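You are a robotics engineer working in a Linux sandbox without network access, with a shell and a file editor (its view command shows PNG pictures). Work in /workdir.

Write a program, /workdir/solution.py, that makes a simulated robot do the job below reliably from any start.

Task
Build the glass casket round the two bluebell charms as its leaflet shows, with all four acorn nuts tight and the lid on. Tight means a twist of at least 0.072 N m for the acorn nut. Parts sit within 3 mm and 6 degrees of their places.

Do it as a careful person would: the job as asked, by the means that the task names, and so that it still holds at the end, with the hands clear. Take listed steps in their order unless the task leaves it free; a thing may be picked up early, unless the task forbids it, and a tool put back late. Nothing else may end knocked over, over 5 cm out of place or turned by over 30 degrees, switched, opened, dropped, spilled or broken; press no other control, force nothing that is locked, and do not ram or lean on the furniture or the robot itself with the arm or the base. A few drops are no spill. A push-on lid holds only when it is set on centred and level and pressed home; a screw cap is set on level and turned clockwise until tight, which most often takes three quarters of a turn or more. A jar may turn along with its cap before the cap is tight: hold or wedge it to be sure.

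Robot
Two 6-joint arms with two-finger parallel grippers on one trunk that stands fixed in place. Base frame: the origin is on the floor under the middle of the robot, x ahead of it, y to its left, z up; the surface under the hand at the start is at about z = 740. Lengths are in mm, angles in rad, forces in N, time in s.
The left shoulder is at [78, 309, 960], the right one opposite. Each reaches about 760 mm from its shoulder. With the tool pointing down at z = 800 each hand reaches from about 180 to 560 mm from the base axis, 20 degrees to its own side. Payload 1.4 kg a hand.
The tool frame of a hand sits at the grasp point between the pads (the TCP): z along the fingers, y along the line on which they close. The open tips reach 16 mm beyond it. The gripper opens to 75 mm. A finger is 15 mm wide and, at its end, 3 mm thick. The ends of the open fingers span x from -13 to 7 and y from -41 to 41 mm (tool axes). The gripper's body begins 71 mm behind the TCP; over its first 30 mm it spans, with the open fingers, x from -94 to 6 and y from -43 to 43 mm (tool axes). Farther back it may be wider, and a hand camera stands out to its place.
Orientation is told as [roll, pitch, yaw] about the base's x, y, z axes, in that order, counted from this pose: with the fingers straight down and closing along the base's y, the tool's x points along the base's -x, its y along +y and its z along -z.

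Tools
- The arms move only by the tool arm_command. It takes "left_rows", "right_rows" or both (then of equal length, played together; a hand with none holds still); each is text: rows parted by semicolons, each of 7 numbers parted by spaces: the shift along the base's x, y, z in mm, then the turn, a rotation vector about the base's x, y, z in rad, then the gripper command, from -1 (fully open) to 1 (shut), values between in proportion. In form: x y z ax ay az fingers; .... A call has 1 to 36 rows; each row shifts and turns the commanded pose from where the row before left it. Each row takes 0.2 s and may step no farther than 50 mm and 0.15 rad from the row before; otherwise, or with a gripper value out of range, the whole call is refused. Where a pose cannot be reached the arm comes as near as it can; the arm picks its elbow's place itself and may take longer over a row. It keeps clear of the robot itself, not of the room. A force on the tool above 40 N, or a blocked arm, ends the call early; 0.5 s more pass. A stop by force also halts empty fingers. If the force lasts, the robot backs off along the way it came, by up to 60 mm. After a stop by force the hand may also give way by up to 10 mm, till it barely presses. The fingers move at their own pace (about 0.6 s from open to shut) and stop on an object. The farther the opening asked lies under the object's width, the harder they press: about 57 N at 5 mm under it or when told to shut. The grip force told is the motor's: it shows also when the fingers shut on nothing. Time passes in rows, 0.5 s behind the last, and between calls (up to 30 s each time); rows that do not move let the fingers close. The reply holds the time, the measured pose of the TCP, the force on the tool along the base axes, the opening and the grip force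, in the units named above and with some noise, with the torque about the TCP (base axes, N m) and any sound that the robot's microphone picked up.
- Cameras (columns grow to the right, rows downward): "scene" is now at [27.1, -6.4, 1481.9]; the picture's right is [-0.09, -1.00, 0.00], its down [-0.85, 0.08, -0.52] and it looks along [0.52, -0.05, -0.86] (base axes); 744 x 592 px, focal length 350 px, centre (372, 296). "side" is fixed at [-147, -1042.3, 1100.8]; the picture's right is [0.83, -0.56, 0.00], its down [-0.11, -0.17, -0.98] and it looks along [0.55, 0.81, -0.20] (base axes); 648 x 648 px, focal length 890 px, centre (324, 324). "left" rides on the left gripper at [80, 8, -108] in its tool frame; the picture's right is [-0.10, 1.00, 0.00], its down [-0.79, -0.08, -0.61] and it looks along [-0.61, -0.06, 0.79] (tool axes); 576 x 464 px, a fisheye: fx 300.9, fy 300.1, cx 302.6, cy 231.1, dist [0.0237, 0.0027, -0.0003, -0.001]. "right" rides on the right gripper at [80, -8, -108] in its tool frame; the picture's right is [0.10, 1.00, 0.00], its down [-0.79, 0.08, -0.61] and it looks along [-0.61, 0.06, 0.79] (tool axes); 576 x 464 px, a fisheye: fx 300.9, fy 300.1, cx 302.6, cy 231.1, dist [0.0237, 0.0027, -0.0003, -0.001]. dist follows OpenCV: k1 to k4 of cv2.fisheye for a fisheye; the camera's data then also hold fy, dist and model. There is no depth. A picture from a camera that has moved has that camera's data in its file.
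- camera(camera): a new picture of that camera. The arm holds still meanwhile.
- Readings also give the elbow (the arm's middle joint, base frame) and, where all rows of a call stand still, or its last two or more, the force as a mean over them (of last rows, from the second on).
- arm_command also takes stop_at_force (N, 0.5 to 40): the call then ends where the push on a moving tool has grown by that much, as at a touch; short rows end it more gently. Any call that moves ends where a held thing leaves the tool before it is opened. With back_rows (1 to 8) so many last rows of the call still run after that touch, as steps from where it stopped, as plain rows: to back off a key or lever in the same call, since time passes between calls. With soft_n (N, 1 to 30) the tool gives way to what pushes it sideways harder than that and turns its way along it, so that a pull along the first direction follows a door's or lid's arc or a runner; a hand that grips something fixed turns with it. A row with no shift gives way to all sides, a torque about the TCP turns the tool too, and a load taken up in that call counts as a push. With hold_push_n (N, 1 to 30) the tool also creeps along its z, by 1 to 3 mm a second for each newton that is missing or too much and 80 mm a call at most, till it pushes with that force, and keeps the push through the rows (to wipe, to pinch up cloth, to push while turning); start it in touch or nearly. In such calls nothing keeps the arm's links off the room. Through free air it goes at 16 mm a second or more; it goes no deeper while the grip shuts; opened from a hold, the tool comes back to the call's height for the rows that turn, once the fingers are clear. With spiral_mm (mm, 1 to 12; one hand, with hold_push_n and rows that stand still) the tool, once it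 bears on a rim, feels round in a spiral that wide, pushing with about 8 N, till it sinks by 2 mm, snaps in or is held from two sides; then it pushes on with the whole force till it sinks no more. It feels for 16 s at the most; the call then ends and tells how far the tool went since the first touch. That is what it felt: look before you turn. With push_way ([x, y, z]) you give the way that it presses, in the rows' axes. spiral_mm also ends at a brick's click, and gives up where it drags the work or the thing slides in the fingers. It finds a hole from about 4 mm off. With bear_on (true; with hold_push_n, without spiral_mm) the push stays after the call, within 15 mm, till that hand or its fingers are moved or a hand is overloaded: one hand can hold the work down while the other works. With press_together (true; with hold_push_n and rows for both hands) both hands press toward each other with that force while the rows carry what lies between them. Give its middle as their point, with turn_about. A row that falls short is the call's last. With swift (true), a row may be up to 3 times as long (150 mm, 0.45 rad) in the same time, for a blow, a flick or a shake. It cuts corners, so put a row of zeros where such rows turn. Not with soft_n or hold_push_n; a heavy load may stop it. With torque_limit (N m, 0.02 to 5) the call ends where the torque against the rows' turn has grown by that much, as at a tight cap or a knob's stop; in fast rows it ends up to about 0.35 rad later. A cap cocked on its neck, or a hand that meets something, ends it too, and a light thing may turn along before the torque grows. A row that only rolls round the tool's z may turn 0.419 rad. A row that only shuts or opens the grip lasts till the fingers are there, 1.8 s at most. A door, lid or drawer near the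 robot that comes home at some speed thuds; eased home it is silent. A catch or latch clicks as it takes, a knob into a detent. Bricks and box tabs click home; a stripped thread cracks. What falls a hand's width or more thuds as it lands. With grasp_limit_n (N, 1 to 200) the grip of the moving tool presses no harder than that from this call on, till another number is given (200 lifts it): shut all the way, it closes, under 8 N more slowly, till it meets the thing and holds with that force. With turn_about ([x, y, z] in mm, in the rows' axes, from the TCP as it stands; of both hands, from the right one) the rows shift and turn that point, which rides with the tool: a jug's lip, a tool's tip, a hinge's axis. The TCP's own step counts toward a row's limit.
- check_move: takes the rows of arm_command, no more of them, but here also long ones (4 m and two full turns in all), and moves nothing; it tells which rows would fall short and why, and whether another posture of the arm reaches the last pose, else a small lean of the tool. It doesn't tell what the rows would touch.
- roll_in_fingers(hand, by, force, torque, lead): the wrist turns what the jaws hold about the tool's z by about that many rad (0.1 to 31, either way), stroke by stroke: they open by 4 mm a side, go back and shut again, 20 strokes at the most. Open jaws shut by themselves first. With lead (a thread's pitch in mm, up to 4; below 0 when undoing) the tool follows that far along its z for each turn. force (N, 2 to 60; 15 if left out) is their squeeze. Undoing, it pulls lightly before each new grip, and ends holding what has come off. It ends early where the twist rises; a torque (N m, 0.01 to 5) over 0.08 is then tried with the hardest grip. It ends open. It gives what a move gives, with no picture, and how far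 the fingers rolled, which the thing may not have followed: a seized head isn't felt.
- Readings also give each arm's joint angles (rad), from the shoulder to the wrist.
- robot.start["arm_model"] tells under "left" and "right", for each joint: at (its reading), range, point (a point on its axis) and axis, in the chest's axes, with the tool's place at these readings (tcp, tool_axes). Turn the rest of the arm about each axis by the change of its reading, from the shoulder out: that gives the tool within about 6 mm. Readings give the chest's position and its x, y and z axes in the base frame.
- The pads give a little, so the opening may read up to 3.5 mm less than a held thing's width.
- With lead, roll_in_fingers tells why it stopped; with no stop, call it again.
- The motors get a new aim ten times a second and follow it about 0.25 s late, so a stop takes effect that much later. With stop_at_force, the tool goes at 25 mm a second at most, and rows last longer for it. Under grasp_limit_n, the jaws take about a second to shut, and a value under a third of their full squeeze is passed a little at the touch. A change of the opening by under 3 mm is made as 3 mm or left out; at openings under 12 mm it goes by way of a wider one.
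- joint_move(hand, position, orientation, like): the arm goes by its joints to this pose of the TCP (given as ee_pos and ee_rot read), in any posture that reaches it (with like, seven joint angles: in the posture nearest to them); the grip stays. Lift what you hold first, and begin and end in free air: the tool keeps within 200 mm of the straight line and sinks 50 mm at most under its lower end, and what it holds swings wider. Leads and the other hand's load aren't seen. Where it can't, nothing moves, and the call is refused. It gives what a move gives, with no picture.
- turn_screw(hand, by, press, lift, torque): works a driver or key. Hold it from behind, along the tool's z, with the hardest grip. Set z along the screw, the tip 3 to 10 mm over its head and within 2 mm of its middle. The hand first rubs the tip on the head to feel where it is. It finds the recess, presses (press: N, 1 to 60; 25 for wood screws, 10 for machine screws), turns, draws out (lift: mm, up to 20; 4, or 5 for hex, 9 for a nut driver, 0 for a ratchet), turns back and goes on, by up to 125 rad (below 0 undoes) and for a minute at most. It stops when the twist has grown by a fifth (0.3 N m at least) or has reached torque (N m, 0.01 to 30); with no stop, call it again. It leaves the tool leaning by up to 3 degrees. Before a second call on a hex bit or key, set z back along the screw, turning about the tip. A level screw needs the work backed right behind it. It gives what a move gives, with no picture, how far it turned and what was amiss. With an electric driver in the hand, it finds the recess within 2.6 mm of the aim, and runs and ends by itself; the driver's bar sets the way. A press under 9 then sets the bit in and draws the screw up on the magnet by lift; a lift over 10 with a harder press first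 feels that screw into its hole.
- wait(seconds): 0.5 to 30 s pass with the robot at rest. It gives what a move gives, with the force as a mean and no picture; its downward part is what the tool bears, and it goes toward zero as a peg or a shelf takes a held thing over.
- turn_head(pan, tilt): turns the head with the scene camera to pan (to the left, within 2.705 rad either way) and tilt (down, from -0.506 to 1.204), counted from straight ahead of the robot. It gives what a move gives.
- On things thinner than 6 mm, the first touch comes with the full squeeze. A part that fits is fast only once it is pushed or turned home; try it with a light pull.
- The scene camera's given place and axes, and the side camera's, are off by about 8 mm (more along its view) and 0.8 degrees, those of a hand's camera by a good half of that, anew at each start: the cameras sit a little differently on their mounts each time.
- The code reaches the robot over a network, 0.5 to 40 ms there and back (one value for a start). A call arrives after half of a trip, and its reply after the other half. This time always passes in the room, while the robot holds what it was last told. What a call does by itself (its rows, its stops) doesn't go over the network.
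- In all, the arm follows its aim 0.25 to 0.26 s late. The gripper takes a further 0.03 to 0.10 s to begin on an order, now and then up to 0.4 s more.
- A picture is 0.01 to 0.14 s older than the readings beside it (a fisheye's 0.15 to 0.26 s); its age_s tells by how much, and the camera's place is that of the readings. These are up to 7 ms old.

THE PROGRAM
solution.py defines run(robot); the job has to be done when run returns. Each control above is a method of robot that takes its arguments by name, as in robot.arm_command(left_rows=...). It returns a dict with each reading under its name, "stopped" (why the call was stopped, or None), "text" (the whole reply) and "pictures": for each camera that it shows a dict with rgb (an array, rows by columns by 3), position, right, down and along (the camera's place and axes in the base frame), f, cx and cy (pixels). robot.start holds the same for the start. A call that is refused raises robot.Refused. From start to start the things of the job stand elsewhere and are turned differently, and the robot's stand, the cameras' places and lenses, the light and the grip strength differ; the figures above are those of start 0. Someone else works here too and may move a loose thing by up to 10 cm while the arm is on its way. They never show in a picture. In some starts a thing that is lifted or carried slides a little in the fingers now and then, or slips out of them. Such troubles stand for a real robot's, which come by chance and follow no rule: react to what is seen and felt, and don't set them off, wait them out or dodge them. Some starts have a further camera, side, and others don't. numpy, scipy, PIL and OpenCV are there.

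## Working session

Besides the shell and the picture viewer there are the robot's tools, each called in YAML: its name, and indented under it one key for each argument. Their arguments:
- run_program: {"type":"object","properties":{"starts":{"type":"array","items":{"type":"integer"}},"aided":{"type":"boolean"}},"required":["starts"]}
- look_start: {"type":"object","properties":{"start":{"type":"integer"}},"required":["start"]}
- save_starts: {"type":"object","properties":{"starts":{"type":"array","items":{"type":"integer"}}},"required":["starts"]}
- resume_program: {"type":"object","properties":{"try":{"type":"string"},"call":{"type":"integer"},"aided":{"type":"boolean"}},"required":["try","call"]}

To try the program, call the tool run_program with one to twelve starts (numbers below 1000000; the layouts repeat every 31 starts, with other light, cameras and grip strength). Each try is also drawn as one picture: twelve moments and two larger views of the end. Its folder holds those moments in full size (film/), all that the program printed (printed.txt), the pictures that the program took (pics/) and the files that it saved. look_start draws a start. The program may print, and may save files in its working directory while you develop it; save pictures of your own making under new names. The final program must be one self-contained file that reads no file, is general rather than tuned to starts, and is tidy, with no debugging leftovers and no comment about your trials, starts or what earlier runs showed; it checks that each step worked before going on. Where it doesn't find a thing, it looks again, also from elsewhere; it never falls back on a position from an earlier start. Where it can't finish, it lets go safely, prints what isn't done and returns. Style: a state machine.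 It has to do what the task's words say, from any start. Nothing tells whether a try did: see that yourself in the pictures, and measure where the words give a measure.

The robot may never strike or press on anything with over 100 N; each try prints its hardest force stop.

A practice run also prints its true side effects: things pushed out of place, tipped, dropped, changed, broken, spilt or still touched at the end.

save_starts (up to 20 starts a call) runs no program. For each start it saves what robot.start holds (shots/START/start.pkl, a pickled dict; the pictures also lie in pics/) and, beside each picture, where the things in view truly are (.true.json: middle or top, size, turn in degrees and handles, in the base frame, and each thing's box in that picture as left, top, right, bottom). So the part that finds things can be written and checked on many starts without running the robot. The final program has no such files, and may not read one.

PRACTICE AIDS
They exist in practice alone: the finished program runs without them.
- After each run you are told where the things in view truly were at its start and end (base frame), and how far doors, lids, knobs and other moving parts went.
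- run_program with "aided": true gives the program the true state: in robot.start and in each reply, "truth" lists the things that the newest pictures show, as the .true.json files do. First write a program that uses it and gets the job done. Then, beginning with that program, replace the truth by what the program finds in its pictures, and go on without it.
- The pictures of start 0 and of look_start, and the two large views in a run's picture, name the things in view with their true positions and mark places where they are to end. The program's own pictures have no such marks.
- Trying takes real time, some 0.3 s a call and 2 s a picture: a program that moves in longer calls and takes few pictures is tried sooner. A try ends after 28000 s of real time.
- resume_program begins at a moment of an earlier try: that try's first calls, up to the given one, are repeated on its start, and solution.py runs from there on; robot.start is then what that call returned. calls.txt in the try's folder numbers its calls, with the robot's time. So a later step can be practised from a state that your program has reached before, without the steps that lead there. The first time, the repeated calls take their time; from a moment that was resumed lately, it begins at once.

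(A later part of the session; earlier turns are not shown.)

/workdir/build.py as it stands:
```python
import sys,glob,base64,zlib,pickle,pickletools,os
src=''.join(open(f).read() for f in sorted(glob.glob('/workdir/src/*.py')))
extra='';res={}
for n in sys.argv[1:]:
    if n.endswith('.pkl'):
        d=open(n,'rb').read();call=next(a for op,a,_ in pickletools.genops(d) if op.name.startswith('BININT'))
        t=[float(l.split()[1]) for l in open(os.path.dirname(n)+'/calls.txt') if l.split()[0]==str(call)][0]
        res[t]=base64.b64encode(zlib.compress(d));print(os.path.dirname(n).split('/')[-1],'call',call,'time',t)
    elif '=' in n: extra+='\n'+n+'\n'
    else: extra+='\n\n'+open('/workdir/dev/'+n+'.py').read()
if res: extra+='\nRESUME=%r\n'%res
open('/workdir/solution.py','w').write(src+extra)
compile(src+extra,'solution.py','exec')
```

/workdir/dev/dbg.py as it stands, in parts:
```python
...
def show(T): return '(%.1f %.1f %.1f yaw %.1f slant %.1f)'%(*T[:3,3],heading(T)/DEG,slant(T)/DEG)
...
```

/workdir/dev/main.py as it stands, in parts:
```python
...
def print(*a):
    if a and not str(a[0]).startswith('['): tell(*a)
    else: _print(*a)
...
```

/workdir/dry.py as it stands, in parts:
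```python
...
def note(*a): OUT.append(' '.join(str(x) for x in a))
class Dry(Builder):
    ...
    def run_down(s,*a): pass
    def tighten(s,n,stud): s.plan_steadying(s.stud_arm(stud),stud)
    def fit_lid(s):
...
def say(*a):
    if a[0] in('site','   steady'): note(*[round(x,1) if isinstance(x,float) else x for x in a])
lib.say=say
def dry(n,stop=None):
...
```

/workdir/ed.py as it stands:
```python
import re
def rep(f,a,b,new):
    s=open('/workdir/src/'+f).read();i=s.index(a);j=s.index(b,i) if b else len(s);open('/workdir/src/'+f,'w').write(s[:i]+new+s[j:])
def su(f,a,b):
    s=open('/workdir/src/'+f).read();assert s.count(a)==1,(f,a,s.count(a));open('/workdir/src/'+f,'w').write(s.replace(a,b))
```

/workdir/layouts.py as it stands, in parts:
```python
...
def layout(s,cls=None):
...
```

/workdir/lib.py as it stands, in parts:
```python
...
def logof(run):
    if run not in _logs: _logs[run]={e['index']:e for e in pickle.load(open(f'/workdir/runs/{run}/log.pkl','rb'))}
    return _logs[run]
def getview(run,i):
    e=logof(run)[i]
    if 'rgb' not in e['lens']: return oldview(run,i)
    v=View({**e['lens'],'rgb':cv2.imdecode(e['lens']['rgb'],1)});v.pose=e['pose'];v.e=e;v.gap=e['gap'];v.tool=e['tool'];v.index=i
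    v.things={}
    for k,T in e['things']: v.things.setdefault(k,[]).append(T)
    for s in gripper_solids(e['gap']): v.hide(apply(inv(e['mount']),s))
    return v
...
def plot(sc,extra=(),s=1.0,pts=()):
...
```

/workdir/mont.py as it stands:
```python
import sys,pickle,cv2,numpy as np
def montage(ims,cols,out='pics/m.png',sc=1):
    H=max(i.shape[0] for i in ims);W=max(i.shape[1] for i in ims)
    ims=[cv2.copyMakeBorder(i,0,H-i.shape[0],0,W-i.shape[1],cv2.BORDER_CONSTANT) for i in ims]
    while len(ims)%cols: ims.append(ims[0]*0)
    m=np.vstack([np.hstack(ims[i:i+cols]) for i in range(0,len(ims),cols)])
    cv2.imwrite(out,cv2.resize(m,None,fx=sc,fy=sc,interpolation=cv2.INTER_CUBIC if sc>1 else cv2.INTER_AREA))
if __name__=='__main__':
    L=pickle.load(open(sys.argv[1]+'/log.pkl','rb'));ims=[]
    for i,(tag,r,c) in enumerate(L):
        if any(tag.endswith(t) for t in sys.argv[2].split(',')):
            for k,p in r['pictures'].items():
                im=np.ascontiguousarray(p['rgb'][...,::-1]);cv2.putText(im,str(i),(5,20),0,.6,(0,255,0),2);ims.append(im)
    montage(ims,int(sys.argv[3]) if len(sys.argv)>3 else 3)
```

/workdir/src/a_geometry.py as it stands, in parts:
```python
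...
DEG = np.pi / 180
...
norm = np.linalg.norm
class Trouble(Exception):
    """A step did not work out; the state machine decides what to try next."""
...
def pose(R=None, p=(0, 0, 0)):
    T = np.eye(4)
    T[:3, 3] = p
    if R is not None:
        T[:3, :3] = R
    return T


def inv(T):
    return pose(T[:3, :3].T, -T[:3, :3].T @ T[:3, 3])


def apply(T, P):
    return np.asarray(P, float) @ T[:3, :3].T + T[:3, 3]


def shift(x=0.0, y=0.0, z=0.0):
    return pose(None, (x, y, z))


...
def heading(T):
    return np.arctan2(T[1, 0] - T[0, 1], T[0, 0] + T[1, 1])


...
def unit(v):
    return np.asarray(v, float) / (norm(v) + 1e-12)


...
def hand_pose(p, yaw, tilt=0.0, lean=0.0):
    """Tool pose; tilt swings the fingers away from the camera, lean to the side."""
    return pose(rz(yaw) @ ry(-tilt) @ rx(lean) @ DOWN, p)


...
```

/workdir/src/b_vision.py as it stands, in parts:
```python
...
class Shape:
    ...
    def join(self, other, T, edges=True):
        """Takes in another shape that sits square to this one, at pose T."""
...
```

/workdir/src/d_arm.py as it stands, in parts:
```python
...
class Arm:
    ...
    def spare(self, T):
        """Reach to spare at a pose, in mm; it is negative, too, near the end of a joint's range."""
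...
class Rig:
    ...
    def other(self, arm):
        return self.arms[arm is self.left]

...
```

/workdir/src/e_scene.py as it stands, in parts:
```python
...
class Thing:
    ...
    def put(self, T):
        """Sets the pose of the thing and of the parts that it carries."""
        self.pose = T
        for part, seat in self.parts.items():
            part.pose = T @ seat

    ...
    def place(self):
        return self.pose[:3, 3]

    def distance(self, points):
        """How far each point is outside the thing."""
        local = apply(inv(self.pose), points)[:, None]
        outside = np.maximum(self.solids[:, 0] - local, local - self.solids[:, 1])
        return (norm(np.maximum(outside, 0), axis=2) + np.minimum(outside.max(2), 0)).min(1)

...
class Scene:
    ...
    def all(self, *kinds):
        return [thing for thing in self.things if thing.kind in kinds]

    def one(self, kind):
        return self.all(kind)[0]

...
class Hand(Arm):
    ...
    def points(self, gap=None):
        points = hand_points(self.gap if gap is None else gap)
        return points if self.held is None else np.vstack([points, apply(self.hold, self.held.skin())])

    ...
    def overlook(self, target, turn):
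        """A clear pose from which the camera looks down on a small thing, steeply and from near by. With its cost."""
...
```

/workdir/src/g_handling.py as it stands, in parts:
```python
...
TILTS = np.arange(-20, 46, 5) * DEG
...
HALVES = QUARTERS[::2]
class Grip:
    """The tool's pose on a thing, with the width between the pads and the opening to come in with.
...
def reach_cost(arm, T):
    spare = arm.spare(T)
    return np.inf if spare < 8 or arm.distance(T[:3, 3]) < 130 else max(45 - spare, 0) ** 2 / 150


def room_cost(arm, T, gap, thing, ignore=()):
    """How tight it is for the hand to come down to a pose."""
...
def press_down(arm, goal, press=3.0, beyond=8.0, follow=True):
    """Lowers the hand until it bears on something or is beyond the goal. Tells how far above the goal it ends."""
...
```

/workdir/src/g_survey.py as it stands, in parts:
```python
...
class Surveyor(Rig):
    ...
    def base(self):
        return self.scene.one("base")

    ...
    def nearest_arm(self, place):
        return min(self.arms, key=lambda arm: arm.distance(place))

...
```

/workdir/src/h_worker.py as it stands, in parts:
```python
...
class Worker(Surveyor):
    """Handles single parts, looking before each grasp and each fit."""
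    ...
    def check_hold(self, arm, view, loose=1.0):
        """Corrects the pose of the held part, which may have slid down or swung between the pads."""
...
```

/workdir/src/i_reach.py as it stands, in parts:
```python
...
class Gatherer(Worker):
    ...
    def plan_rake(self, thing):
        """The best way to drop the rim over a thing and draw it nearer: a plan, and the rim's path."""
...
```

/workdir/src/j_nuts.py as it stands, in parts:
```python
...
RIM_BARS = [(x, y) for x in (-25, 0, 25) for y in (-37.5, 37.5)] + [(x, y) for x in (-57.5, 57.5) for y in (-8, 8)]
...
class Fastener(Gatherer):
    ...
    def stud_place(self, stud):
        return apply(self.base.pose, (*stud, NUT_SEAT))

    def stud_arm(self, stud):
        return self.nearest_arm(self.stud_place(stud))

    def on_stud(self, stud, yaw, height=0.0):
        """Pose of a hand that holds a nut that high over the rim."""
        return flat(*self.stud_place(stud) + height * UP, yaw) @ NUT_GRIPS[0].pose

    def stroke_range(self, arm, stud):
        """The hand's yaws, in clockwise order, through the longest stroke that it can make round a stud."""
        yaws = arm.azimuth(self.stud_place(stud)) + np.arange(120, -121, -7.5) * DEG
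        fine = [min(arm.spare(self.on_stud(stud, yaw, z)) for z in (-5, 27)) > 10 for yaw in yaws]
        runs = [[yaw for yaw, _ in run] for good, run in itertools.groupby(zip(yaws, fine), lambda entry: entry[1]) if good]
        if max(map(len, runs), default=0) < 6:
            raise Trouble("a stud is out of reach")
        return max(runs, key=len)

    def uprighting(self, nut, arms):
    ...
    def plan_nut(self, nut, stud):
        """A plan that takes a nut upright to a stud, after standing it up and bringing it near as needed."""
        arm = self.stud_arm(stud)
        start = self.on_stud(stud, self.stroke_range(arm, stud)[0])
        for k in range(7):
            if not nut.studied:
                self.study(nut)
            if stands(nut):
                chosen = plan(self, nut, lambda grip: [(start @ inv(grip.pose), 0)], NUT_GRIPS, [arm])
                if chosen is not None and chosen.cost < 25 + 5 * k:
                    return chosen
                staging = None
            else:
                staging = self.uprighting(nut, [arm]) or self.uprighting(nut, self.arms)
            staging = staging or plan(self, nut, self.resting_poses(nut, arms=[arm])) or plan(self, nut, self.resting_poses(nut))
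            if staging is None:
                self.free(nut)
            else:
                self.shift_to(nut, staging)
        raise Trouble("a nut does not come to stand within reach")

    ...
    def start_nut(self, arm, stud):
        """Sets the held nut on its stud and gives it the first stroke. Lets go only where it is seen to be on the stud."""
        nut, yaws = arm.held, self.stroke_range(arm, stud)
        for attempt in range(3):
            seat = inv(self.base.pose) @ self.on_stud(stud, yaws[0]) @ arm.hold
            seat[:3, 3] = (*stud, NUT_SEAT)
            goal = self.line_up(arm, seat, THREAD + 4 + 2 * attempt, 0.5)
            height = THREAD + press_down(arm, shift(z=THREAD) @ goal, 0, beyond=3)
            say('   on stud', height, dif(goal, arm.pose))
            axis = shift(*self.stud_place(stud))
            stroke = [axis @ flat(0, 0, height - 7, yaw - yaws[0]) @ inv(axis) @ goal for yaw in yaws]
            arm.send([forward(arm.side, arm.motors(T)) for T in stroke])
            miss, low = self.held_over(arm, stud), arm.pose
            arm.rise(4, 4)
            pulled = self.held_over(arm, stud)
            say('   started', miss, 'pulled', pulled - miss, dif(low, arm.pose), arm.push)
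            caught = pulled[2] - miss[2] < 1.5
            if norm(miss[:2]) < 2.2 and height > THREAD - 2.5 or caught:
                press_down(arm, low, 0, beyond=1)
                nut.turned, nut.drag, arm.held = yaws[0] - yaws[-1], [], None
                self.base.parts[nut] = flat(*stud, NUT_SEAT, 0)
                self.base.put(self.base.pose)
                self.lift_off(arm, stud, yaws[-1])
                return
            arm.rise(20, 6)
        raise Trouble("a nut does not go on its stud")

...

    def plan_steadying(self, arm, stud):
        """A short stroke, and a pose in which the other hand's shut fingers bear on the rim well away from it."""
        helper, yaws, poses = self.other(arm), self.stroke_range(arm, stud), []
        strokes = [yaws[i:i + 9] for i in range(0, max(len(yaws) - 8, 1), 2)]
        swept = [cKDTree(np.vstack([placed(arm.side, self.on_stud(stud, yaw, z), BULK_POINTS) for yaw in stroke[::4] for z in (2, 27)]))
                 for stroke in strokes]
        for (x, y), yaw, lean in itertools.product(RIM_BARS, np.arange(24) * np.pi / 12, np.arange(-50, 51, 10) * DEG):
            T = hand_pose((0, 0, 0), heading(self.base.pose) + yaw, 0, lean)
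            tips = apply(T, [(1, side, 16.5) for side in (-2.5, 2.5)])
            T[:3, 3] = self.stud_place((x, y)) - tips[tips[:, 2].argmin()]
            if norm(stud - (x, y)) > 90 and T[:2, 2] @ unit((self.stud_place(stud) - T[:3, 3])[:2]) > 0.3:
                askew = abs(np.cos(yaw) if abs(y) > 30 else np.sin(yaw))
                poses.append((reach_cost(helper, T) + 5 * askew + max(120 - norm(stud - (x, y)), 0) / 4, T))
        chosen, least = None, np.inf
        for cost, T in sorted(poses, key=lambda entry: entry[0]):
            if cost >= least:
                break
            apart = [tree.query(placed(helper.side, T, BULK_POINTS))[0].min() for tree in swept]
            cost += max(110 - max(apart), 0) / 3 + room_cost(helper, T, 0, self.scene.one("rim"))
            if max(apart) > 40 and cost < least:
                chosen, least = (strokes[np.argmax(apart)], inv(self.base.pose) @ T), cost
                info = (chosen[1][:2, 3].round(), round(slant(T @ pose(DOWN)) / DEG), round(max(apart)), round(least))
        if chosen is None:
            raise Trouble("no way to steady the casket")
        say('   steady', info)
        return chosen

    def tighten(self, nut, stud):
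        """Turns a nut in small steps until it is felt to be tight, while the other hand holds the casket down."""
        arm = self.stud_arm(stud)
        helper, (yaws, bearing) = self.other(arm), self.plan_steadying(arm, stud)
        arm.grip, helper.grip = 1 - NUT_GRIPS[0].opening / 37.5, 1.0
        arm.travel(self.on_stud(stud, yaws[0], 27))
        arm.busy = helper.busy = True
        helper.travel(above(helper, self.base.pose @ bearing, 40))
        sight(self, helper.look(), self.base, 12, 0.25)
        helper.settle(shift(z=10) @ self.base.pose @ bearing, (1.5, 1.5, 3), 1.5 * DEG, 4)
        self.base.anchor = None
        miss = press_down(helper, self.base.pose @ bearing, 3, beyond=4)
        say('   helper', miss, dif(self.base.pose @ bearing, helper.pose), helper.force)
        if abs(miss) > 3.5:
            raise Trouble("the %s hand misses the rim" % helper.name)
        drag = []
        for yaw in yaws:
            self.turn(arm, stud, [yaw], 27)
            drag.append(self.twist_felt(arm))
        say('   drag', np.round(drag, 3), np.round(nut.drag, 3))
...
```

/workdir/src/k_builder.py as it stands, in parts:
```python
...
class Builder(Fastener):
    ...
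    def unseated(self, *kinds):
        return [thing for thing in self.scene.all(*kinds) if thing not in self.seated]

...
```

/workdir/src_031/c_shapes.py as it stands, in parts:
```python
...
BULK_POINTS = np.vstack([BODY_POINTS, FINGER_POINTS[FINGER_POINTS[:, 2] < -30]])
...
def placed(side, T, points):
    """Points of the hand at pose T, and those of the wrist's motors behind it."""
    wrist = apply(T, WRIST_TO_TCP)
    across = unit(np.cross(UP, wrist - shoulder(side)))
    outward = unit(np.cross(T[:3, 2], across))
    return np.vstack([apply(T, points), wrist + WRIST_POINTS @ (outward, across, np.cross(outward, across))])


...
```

```bash
cd /workdir; python3 - <<'E'
from ed import *
su('g_handling.py','''    ignore = [thing, *thing.parts, *ignore]
''','''    if thing.kind in ("charm", "nut"):
        points[:, 2] = np.maximum(points[:, 2], points[:, 2].min() + 5)
    ignore = [thing, *thing.parts, *ignore]
''')
E
export OMP_NUM_THREADS=1; time timeout 570 python3 dry.py 0 1 2 3 4 5 6 7
```

```text
0 [14s] site (370.0 10.0 740.0 yaw 90.0 slant 0.0) 6.0 cushion:l t5 c3 >(376 168) base:r t14 c2 >(370 10) cushion:l t5 c4 | charm:r t10 c4 | charm:r t14 c6 | longP:l t0 c0 | shortP:l t0 c0 | shortP:l t0 c2 | RACK c5 [-60.  15.   0.] longP:l t0 c0 | RACK c0 [ 60. -15.   0.] nut:r t40 c17 >(358 140) nut:r t40 c14 >(415 162) rim:r t0 c1 | nut:l t45 c7 up >(352 144) nut:l t0 c0 n31| nut:l t0 c0 >(359 144) nut:l t45 c7 up >(352 144) nut:l t0 c4 n33| nut:r t0 c1 >(345 -216) nut:r t-29 c7 up >(352 -216) nut:r t0 c0 n31| nut:r t-25 c6 >(352 -223) nut:r t-25 c9 up >(352 -216) nut:r t0 c6 n33|    steady (array([-66., -15.]), 50, 94, 10)    steady (array([69.,  9.]), 50, 89, 13)    steady (array([ 68., -13.]), 50, 97, 10)    steady (array([-69.,   9.]), 50, 91, 12) lid:r t0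 c0
1 [10s] site (370.0 100.0 740.0 yaw 90.0 slant 0.0) 13.9 cushion:l t5 c3 >(388 264) nut:l t0 c1 >(345 336) base:l t0 c0 >(370 100) cushion:l t5 c4 | charm:l t0 c3 | TROUBLE fit_charms no rake
2 [18s] site (340.0 80.0 740.0 yaw 0.0 slant 0.0) 9.0 cushion:r t5 c4 >(328 -516) nut:l t0 c0 >(297 -39) base:l t0 c0 >(340 80) cushion:r t5 c4 | charm:r t0 c3 | RAKE charm c4 charm:r t40 c13 >(316 -348) charm:r t0 c3 | longP:l t0 c0 | longP:l t0 c0 | shortP:l t0 c0 | shortP:l t0 c0 | rim:r t0 c0 | nut:l t35 c11 up >(388 360) nut:l t0 c7 n33| nut:l t-35 c7 up >(388 360) nut:l t0 c0 n33| nut:r t-35 c6 up >(304 -36) nut:l t0 c2 n33| nut:r t-35 c6 up >(304 -36) nut:l t0 c0 n31|    steady (array([-32., -46.]), 50, 81, 17) TROUBLE tighten_nuts no way to steady the casket
3 [14s] site (370.0 10.0 740.0 yaw 90.0 slant 0.0) 10.2 lid:r t0 c5 >(460 -144) cushion:r t25 c9 >(376 -408) base:l t14 c2 >(370 10) cushion:r t5 c4 | charm:r t45 c17 >(364 -408) charm:r t0 c3 | charm:r t45 c19 >(364 -408) charm:r t0 c3 | longP:l t0 c0 | longP:l t0 c0 | shortP:l t0 c0 | shortP:l t5 c0 | rim:r t0 c5 | nut:r t-25 c8 up >(352 -132) nut:r t0 c6 n33| nut:r t-29 c9 up >(352 -132) nut:r t0 c0 n31| nut:r t20 c5 up >(352 144) nut:l t0 c4 n33| nut:r t20 c11 >(352 151) nut:r t40 c21 up >(352 144) nut:l t0 c0 n31|    steady (array([-69.,  -9.]), 50, 89, 13)    steady (array([66., 15.]), 50, 94, 10)    steady (array([69., -9.]), 50, 91, 12)    steady (array([-68.,  13.]), 50, 97, 10) lid:r t0 c0
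4 [18s] site (410.0 0.0 740.0 yaw 90.0 slant 0.0) 44.9 cushion:r t10 c7 >(424 -408) nut:r t10 c2 >(393 -276) base:l t25 c4 >(410 0) cushion:r t5 c4 | charm:r t0 c3 | charm:r t5 c7 | longP:l t0 c0 | shortP:l t0 c0 | shortP:l t14 c2 | RACK c3 [-40.   0.   0.] longP:l t10 c2 | RACK c0 [40.  0.  0.] RAKE nut c42 rim:r t29 c11 | nut:r t-35 c7 up >(400 -324) nut:r t0 c0 n31| nut:r t-25 c9 up >(400 -276) nut:r t0 c0 n31| nut:l t-35 c6 up >(400 132) nut:l t0 c0 n31| nut:r t45 c12 >(393 132) nut:l t-25 c12 up >(400 132) nut:l t0 c0 n31|    steady (array([-69.,  -9.]), 50, 96, 11)    steady (array([68., 13.]), 50, 96, 10)    steady (array([69., -9.]), 50, 94, 11)    steady (array([-68.,  13.]), 50, 97, 10) lid:r t0 c0
5 [19s] site (330.0 -60.0 740.0 yaw 45.0 slant 0.0) 18.9 lid:r t-14 c9 >(412 -540) nut:r t0 c1 >(297 -204) nut:r t0 c1 >(408 -150) base:r t0 c0 >(330 -60) cushion:l t5 c4 | charm:r t0 c3 | TROUBLE fit_charms no rake
6 [30s] site (370.0 -10.0 740.0 yaw 90.0 slant 0.0) 8.2 lid:r t0 c5 >(376 -420) base:l t0 c0 >(370 -10) cushion:l t5 c4 | charm:r t0 c3 | charm:r t0 c3 | longP:l t0 c0 | shortP:l t0 c0 | shortP:l t5 c1 | longP:l t0 c3 | RAKE nut c10 rim:l t45 c7 | nut:r t20 c2 >(358 135) nut:l t-35 c5 up >(352 132) nut:l t0 c0 n31| nut:r t-35 c7 up >(352 -228) nut:r t0 c0 n31| nut:l t-29 c7 up >(352 132) nut:l t0 c6 n33| nut:r t40 c13 up >(352 -228) nut:r t0 c4 n33|    steady (array([-68., -13.]), 50, 98, 9)    steady (array([69.,  9.]), 50, 92, 12)    steady (array([ 66., -15.]), 50, 93, 10)    steady (array([-69.,   9.]), 50, 88, 13) lid:r t0 c0
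7 [23s] site (370.0 10.0 740.0 yaw 90.0 slant 0.0) 6.0 lid:r t0 c5 >(376 -420) base:l t0 c0 >(370 10) cushion:l t5 c4 | charm:r t0 c4 | RAKE charm c14 charm:r t45 c27 >(364 180) charm:l t0 c3 | longP:l t0 c0 | shortP:l t0 c0 | longP:l t0 c0 | shortP:l t5 c0 | nut:l t40 c14 >(345 168) rim:r t45 c7 | nut:l t-35 c6 up >(352 168) nut:l t0 c0 n31| nut:l t-35 c5 up >(352 144) nut:l t0 c4 n33| nut:l t45 c9 up >(340 -120) nut:r t0 c0 n31| nut:r t45 c8 up >(352 -216) nut:r t0 c6 n33|    steady (array([-66., -15.]), 50, 94, 10)    steady (array([69.,  9.]), 50, 89, 13)    steady (array([ 68., -13.]), 50, 97, 10)    steady (array([-69.,   9.]), 50, 91, 12) lid:r t0 c0
real	1m17.981s
user	2m27.940s
sys	0m0.627s
```

```bash
cd /workdir; python3 - <<'E'
from ed import *
f='j_nuts.py'
su(f,'''        if max(map(len, runs), default=0) < 6:
            raise Trouble("a stud is out of reach")
        return max(runs, key=len)
''','''        return max((run for run in runs if len(run) > 5), key=len, default=[])
''')
su(f,'''    def stud_arm(self, stud):
        return self.nearest_arm(self.stud_place(stud))
''','''    def stud_arm(self, stud):
        arm = self.nearest_arm(self.stud_place(stud))
        if not self.stroke_range(arm, stud):
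            raise Trouble("a stud is out of reach")
        return arm
''')
rep(f,'    def plan_steadying','    def tighten','''    def plan_steadying(self, arm, stud, shunned):
        """A short stroke, and a pose in which the other hand's shut fingers bear on the rim well away from it. With their cost."""
        helper, yaws, poses = self.other(arm), self.stroke_range(arm, stud), []
        strokes = [yaws[i:i + 9] for i in range(0, max(len(yaws) - 8, 1), 2)] if yaws else []
        swept = [cKDTree(np.vstack([placed(arm.side, self.on_stud(stud, yaw, z), BULK_POINTS) for yaw in stroke[::4] for z in (2, 27)]))
                 for stroke in strokes]
        for (x, y), yaw, lean in itertools.product(RIM_BARS * bool(yaws), np.arange(24) * np.pi / 12, np.arange(-50, 51, 10) * DEG):
            T = hand_pose((0, 0, 0), heading(self.base.pose) + yaw, 0, lean)
            tips = apply(T, [(1, side, 16.5) for side in (-2.5, 2.5)])
            T[:3, 3] = self.stud_place((x, y)) - tips[tips[:, 2].argmin()]
            if norm(stud - (x, y)) > 90 and T[:2, 2] @ unit((self.stud_place(stud) - T[:3, 3])[:2]) > 0.3:
                askew = abs(np.cos(yaw) if abs(y) > 30 else np.sin(yaw))
                cost = reach_cost(helper, T) + 5 * askew + max(120 - norm(stud - (x, y)), 0) / 4
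                poses.append((cost + 15 * shunned.count((arm, (x, y))), (x, y), T))
        chosen = (np.inf, None, None, None)
        for cost, bar, T in sorted(poses, key=lambda entry: entry[0]):
            if cost >= chosen[0]:
                break
            apart = [tree.query(placed(helper.side, T, BULK_POINTS))[0].min() for tree in swept]
            cost += max(110 - max(apart), 0) / 3 + room_cost(helper, T, 0, self.scene.one("rim"))
            if max(apart) > 40 and cost < chosen[0]:
                chosen = (cost, strokes[np.argmax(apart)], bar, inv(self.base.pose) @ T)
        return chosen

    def plan_tightening(self, nut, stud):
        """Which arm turns, through which yaws, and where the other one bears on the casket. What failed before is shunned."""
        cost, yaws, bar, bearing, arm = min(((*self.plan_steadying(arm, stud, nut.tried), arm) for arm in self.arms), key=lambda way: way[0])
        if cost == np.inf:
            raise Trouble("no way to steady the casket")
        say('   steady', arm.name[0], stud, bar, round(cost))
        nut.tried.append((arm, bar))
        return arm, yaws, bearing

''')
su(f,'''        arm = self.stud_arm(stud)
        helper, (yaws, bearing) = self.other(arm), self.plan_steadying(arm, stud)
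''','''        arm, yaws, bearing = self.plan_tightening(nut, stud)
        helper = self.other(arm)
''')
su(f,"press_down(helper, self.base.pose @ bearing, 3, beyond=4)","press_down(helper, self.base.pose @ bearing, 3, beyond=4)")
su(f,"nut.turned, nut.drag, arm.held = yaws[0] - yaws[-1], [], None","nut.turned, nut.drag, nut.tried, arm.held = yaws[0] - yaws[-1], [], [], None")
s=open('dry.py').read()
s=s.replace("s.plan_steadying(s.stud_arm(stud),stud)","n.tried=[];s.plan_tightening(n,stud)").replace("if a[0] in('site','   steady'): note(*[round(x,1) if isinstance(x,float) else x for x in a])","if a[0]=='site': note('site',a[1][:22],round(a[2]))\n    if a[0]=='   steady': note('S'+a[1],a[-1])")
open('dry.py','w').write(s)
E
export OMP_NUM_THREADS=1; cat > t6.py <<'E'
from dry import *
ims=[]
for n in (1,5):
    w,txt=dry(n);print(txt)
    print([(show(t.pose),round(w.nearest_arm(t.middle).distance(t.middle))) for t in w.unseated('charm')])
    ims.append(plot(w.scene,s=.75))
cv2.imwrite('pics/m.png',np.vstack([a[:520] for a in ims]))
E
python3 t6.py; (timeout 1500 python3 dry.py $(seq 0 30) > dry_all.txt 2>&1 &)
```

```text
1 [10s] site (370.0 100.0 740.0 yaw 14 cushion:l t5 c3 >(388 264) nut:l t0 c1 >(345 336) base:l t0 c0 >(370 100) cushion:l t5 c4 | charm:l t0 c3 | TROUBLE fit_charms no rake
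[('(776.2 -193.6 746.0 yaw -111.0 slant 0.0)', 724)]
5 [20s] site (330.0 -60.0 740.0 yaw 19 lid:r t-14 c9 >(412 -540) nut:r t0 c1 >(297 -204) nut:r t0 c1 >(408 -150) base:r t0 c0 >(330 -60) cushion:l t5 c4 | charm:r t0 c3 | TROUBLE fit_charms no rake
[('(185.5 -235.3 748.0 yaw 44.0 slant 0.0)', 141)]
```

View /workdir/pics/m.png

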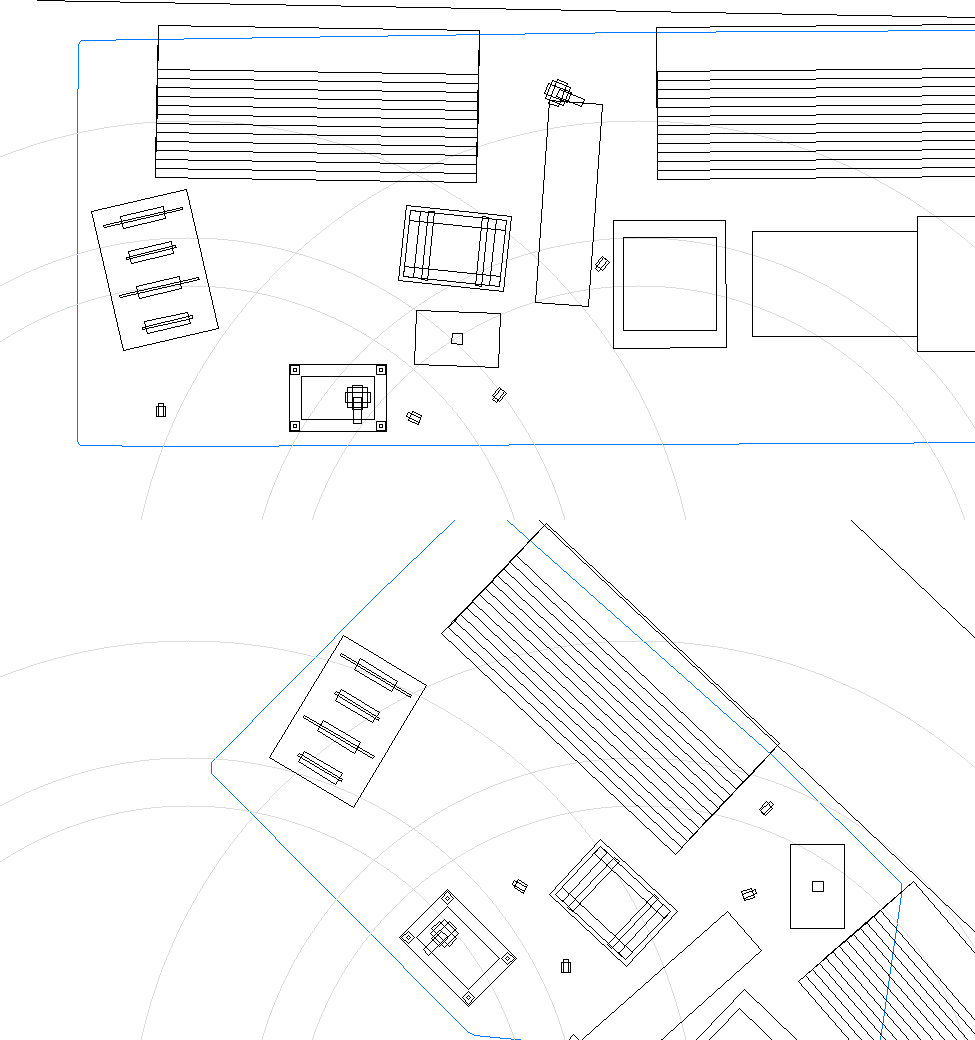

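```bash
cd /workdir; export OMP_NUM_THREADS=1; cat > t6.py <<'E'
from dry import *
w=layout(5,Dry)
t=min(w.scene.all('charm'),key=lambda t:t.place[0]);a=w.right
print(show(t.pose))
for turn in range(-60,61,30):
  for yaw in HALVES:
    row=[]
    for tilt in range(-35,46,10):
        g=Grip((0,0,3),yaw+turn*DEG,tilt*DEG,4.5,0,34,46,25);T=t.pose@g.pose
        row.append('%4.0f/%4.0f'%(min(a.spare(T),999),min(room_cost(a,T,46,t),999)))
    print(turn,round(yaw/DEG),*row)
print(a.overlook(t.middle,.7)[0],a.overlook(t.middle,-.9)[0])
w=layout(1,Dry);t=max(w.scene.all('charm'),key=lambda t:t.place[0]);t.put(shift(z=.6)@t.pose);p,r=w.plan_rake(t);print(p and p.cost,r and r[1])
E
python3 t6.py; cat dry_all.txt | cut -c1-900
```

```text
(185.5 -235.3 748.0 yaw 44.0 slant 0.0)
-60 0  234/   1  268/   9  302/ 999  322/ 999  187/ 999   67/ 999  -32/ 999  -94/ 999  -97/ 999
-60 180    7/ 999  -68/ 999  -80/ 999  -31/ 999 -223/ 999 -417/ 999 -574/ 999 -702/ 999 -808/   1
-30 0  214/   1  249/  10  286/ 999  325/ 999  206/ 999   46/ 999 -111/ 999 -259/ 999 -343/ 999
-30 180 -330/ 999 -388/ 999 -563/ 999 -745/ 999 -852/ 999 -923/ 999 -973/ 999 -1012/ 999 -1044/   1
0 0  216/   1  251/  10  287/ 999  326/ 999  205/ 999   47/ 999 -106/ 999 -248/ 999 -354/ 999
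0 180 -289/ 999 -359/ 999 -433/ 999 -647/ 999 -778/ 999 -865/ 999 -929/ 999 -978/ 999 -1018/ 999
30 0  238/ 999  271/ 999  305/ 999  314/ 999  184/ 999   70/ 999  -19/ 999  -69/ 999  -58/ 999
30 180   44/ 999  -34/ 999  -55/ 999  -17/ 999 -155/ 999 -358/ 999 -526/ 999 -664/ 999 -779/ 999
60 0  280/ 999  310/ 999  318/ 999  220/ 999  148/ 999  109/ 999  111/ 999  144/ 999 -138/ 999
60 180  332/ 999  235/ 999  156/ 999  112/ 999  109/ 999  147/ 999  -65/ 999 -287/ 999 -488/ 999
217.51066541048138 212.09233278136097
10.221415607969593 [ 668.81 -225.31  750.6 ]
0 [15s] site (370.0 10.0 740.0 yaw  6 cushion:l t5 c3 >(376 168) base:r t14 c2 >(370 10) cushion:l t5 c4 | charm:r t10 c4 | charm:r t14 c6 | longP:l t0 c0 | shortP:l t0 c0 | shortP:l t0 c2 | RACK c5 [-60.  15.   0.] longP:l t0 c0 | RACK c0 [ 60. -15.   0.] nut:r t40 c17 >(358 140) nut:r t40 c14 >(415 162) rim:r t0 c1 | nut:l t45 c7 up >(352 144) nut:l t0 c0 n31| nut:l t0 c0 >(359 144) nut:l t45 c7 up >(352 144) nut:l t0 c4 n33| nut:r t0 c1 >(345 -216) nut:r t-29 c7 up >(352 -216) nut:r t0 c0 n31| nut:r t-25 c6 >(352 -223) nut:r t-25 c9 up >(352 -216) nut:r t0 c6 n33| Sr 10 Sl 13 Sl 10 Sr 12 lid:r t0 c0
1 [10s] site (370.0 100.0 740.0 yaw 14 cushion:l t5 c3 >(388 264) nut:l t0 c1 >(345 336) base:l t0 c0 >(370 100) cushion:l t5 c4 | charm:l t0 c3 | TROUBLE fit_charms no rake
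2 [23s] site (340.0 80.0 740.0 yaw  9 cushion:r t5 c4 >(328 -516) nut:l t0 c0 >(297 -39) base:l t0 c0 >(340 80) cushion:r t5 c4 | charm:r t0 c3 | RAKE charm c4 charm:r t40 c13 >(316 -348) charm:r t0 c3 | longP:l t0 c0 | longP:l t0 c0 | shortP:l t0 c0 | shortP:l t0 c0 | rim:r t0 c0 | nut:l t35 c11 up >(388 360) nut:l t0 c7 n33| nut:l t-35 c7 up >(388 360) nut:l t0 c0 n33| nut:r t-35 c6 up >(304 -36) nut:l t0 c2 n33| nut:r t-35 c6 up >(304 -36) nut:l t0 c0 n31| Sl 17 Sr 18 Sl 25 Sl 17 lid:r t0 c0
3 [16s] site (370.0 10.0 740.0 yaw  10 lid:r t0 c5 >(460 -144) cushion:r t25 c9 >(376 -408) base:l t14 c2 >(370 10) cushion:r t5 c4 | charm:r t45 c17 >(364 -408) charm:r t0 c3 | charm:r t45 c19 >(364 -408) charm:r t0 c3 | longP:l t0 c0 | longP:l t0 c0 | shortP:l t0 c0 | shortP:l t5 c0 | rim:r t0 c5 | nut:r t-25 c8 up >(352 -132) nut:r t0 c6 n33| nut:r t-29 c9 up >(352 -132) nut:r t0 c0 n31| nut:r t20 c5 up >(352 144) nut:l t0 c4 n33| nut:r t20 c11 >(352 151) nut:r t40 c21 up >(352 144) nut:l t0 c0 n31| Sl 13 Sr 10 Sr 12 Sl 10 lid:r t0 c0
```

```bash
cd /workdir; python3 - <<'E'
from ed import *
su('g_handling.py',"TILTS = np.arange(-20, 46, 5) * DEG","TILTS = np.arange(-35, 46, 5) * DEG")
su('g_handling.py',"np.arange(-80, 81, 20) * DEG, np.arange(-35, 46, 5) * DEG)","np.arange(-80, 81, 20) * DEG, TILTS)")
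E
cat > lint.py <<'E'
import ast,builtins,glob,symtable,re
src=''.join(open(f).read() for f in sorted(glob.glob('/workdir/src/*.py')))
top=symtable.symtable(src,'s','exec');G={s.get_name() for s in top.get_symbols() if s.is_assigned() or s.is_imported() or s.is_namespace()}|set(dir(builtins))|{'say','dif','show'}
def walk(t):
    for s in t.get_symbols():
        if s.is_global() and s.is_referenced() and s.get_name() not in G: print('undefined',s.get_name(),'in',t.get_name())
        if t.get_type()=='function' and s.is_local() and not s.is_referenced() and not s.is_parameter() and s.get_name()!='_' and not any(c.lookup(s.get_name()).is_free() for c in t.get_children() if s.get_name() in c.get_identifiers()): print('unused',s.get_name(),'in',t.get_name())
    for c in t.get_children(): walk(c)
walk(top)
tree=ast.parse(src);attrs={n.attr for n in ast.walk(tree) if isinstance(n,ast.Attribute) and isinstance(n.ctx,ast.Store)}|{n.name for n in ast.walk(tree) if isinstance(n,ast.FunctionDef)}|{t.id for c in ast.walk(tree) if isinstance(c,ast.ClassDef) for a in c.body if isinstance(a,ast.Assign) for t in a.targets}
print({n.attr for n in ast.walk(tree) if isinstance(n,ast.Attribute) and isinstance(n.value,ast.Name) and n.value.id in('self','arm','thing','rig','nut','helper','view','grip','fit','chosen','plan') and n.attr not in attrs})
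for n in G-set(dir(builtins))|{n.name for n in ast.walk(tree) if isinstance(n,ast.FunctionDef)}:
    if len(re.findall(r'\b'+n+r'\b',src))==1: print('unreferenced',n)
E
python3 lint.py; grep -n "fit_nut(\|lay_in\|still_held\|\.width" src/*.py | cut -c1-170
export OMP_NUM_THREADS=1; cat > t6.py <<'E'
from lib import *
import lib
def say(*a): print(*a)
lib.say=say
class A: pass
for run in('035_start6','034_start8'):
  for i,e in logof(run).items():
    v=getview(run,i)
    if 50<v.gap<65:
        a=A();a.pose=v.tool;a.hold=e['hold'];a.held=Thing('cushion',None);t0=time.time();Worker.check_hold(None,a,v);print(i,time.time()-t0);break
E
python3 t6.py; cat dry_all.txt | tail -n +5| cut -c1-700 | sed 's/nut:[lr] t-\?[0-9]* c[0-9]* up >([^)]*) //g'
```

```text
unused a in turned
unused at in edges
unused trials in refine
unused i in genexpr
unused xx in edge_maps
unused xy in edge_maps
unused yy in edge_maps
unused across in edge_maps
unused sight in search
unused root in gripper_solids
unused thick in gripper_points
unused q0 in swing
unused anchor in _solve
unused level in way_to
unused inward in way_to
unused step in climb
unused chart in fit_fallen
unused tilts in fit_fallen
unused uv in bail_merit
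unused normal in bail_merit
unused T in fit_charm
unused free in fit_nut
unused floor in grips
unused gain in search_table
unused pads in check_hold
unused spread in inspect
unused lies in resting_poses
unused step in rack_cost
unused inward in plan_rack
unused step in plan_rack_home
unused ways in uprighting
unused axis in start_nut
unused points in place_base
unused x in charm_seats
unused y in charm_seats
unused taken in charm_seats
unused taken in fit_panes
set()
src/f_small.py:90:def fit_nut(views, place, levels, spread, upright):
src/g_handling.py:21:        self.pose, self.tilt, self.width, self.opening, self.force, self.cost = T, tilt, width, opening, force, cost
src/g_handling.py:127:            total += room_cost(arm, target @ grip.pose, grip.width + 6, thing)
src/g_handling.py:141:        cost += room_cost(arm, target @ grip.pose, grip.width + 6, thing)
src/g_handling.py:172:    if not max(grip.width - 5, 1) < gap < grip.opening - 6:
src/g_survey.py:179:                fit = fit_nut(views, place, levels, spread, upright) if kind == "nut" else fit_charm(views, place, levels, spread)
src/h_worker.py:50:        fit = fit_nut(nut.views, nut.middle, levels_at(self.scene, nut.middle, 6), 7, stands(nut))
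   hold cushion 0.21481652795021 100 (-0.03 -0.12 3.02 | 0.72 -2.91 0.23) 0.36698382494971066 (0.36 0.51 -1.34 | 2.25 -1.17 0.46)
140 0.33905792236328125
   hold cushion 0.25045574684880123 101 (-2.38 -0.06 5.32 | 0.12 2.15 -0.07) 0.4195991157241553 (2.39 4.10 0.83 | -2.65 1.75 -0.09)
81 0.3075520992279053
4 [23s] site (410.0 0.0 740.0 yaw 9 45 cushion:r t10 c7 >(424 -408) nut:r t10 c2 >(393 -276) base:l t25 c4 >(410 0) cushion:r t5 c4 | charm:r t0 c3 | charm:r t5 c7 | longP:l t0 c0 | shortP:l t0 c0 | shortP:l t14 c2 | RACK c3 [-40.   0.   0.] longP:l t10 c2 | RACK c0 [40.  0.  0.] RAKE nut c42 rim:r t29 c11 | nut:r t0 c0 n31| nut:r t0 c0 n31| nut:l t0 c0 n31| nut:r t45 c12 >(393 132) nut:l t0 c0 n31| Sl 11 Sr 10 Sr 11 Sl 10 lid:r t0 c0
5 [24s] site (330.0 -60.0 740.0 yaw 19 lid:r t-14 c9 >(412 -540) nut:r t0 c1 >(297 -204) nut:r t0 c1 >(408 -150) base:r t0 c0 >(330 -60) cushion:l t5 c4 | charm:r t0 c3 | TROUBLE fit_charms no rake
```

```bash
cd /workdir
python3 build.py dbg QUIET=True MAXSET=7 main; cp -r src src_036; ps aux | grep dry.py | head -4; wc -l dry_all.txt
```

```text
agent     7912  0.0  0.0   7696  3220 ?        S    19:48   0:00 timeout 1500 python3 dry.py 0 1 2 3 4 5 6 7 8 9 10 11 12 13 14 15 16 17 18 19 20 21 22 23 24 25 26 27 28 29 30
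6 dry_all.txt
```

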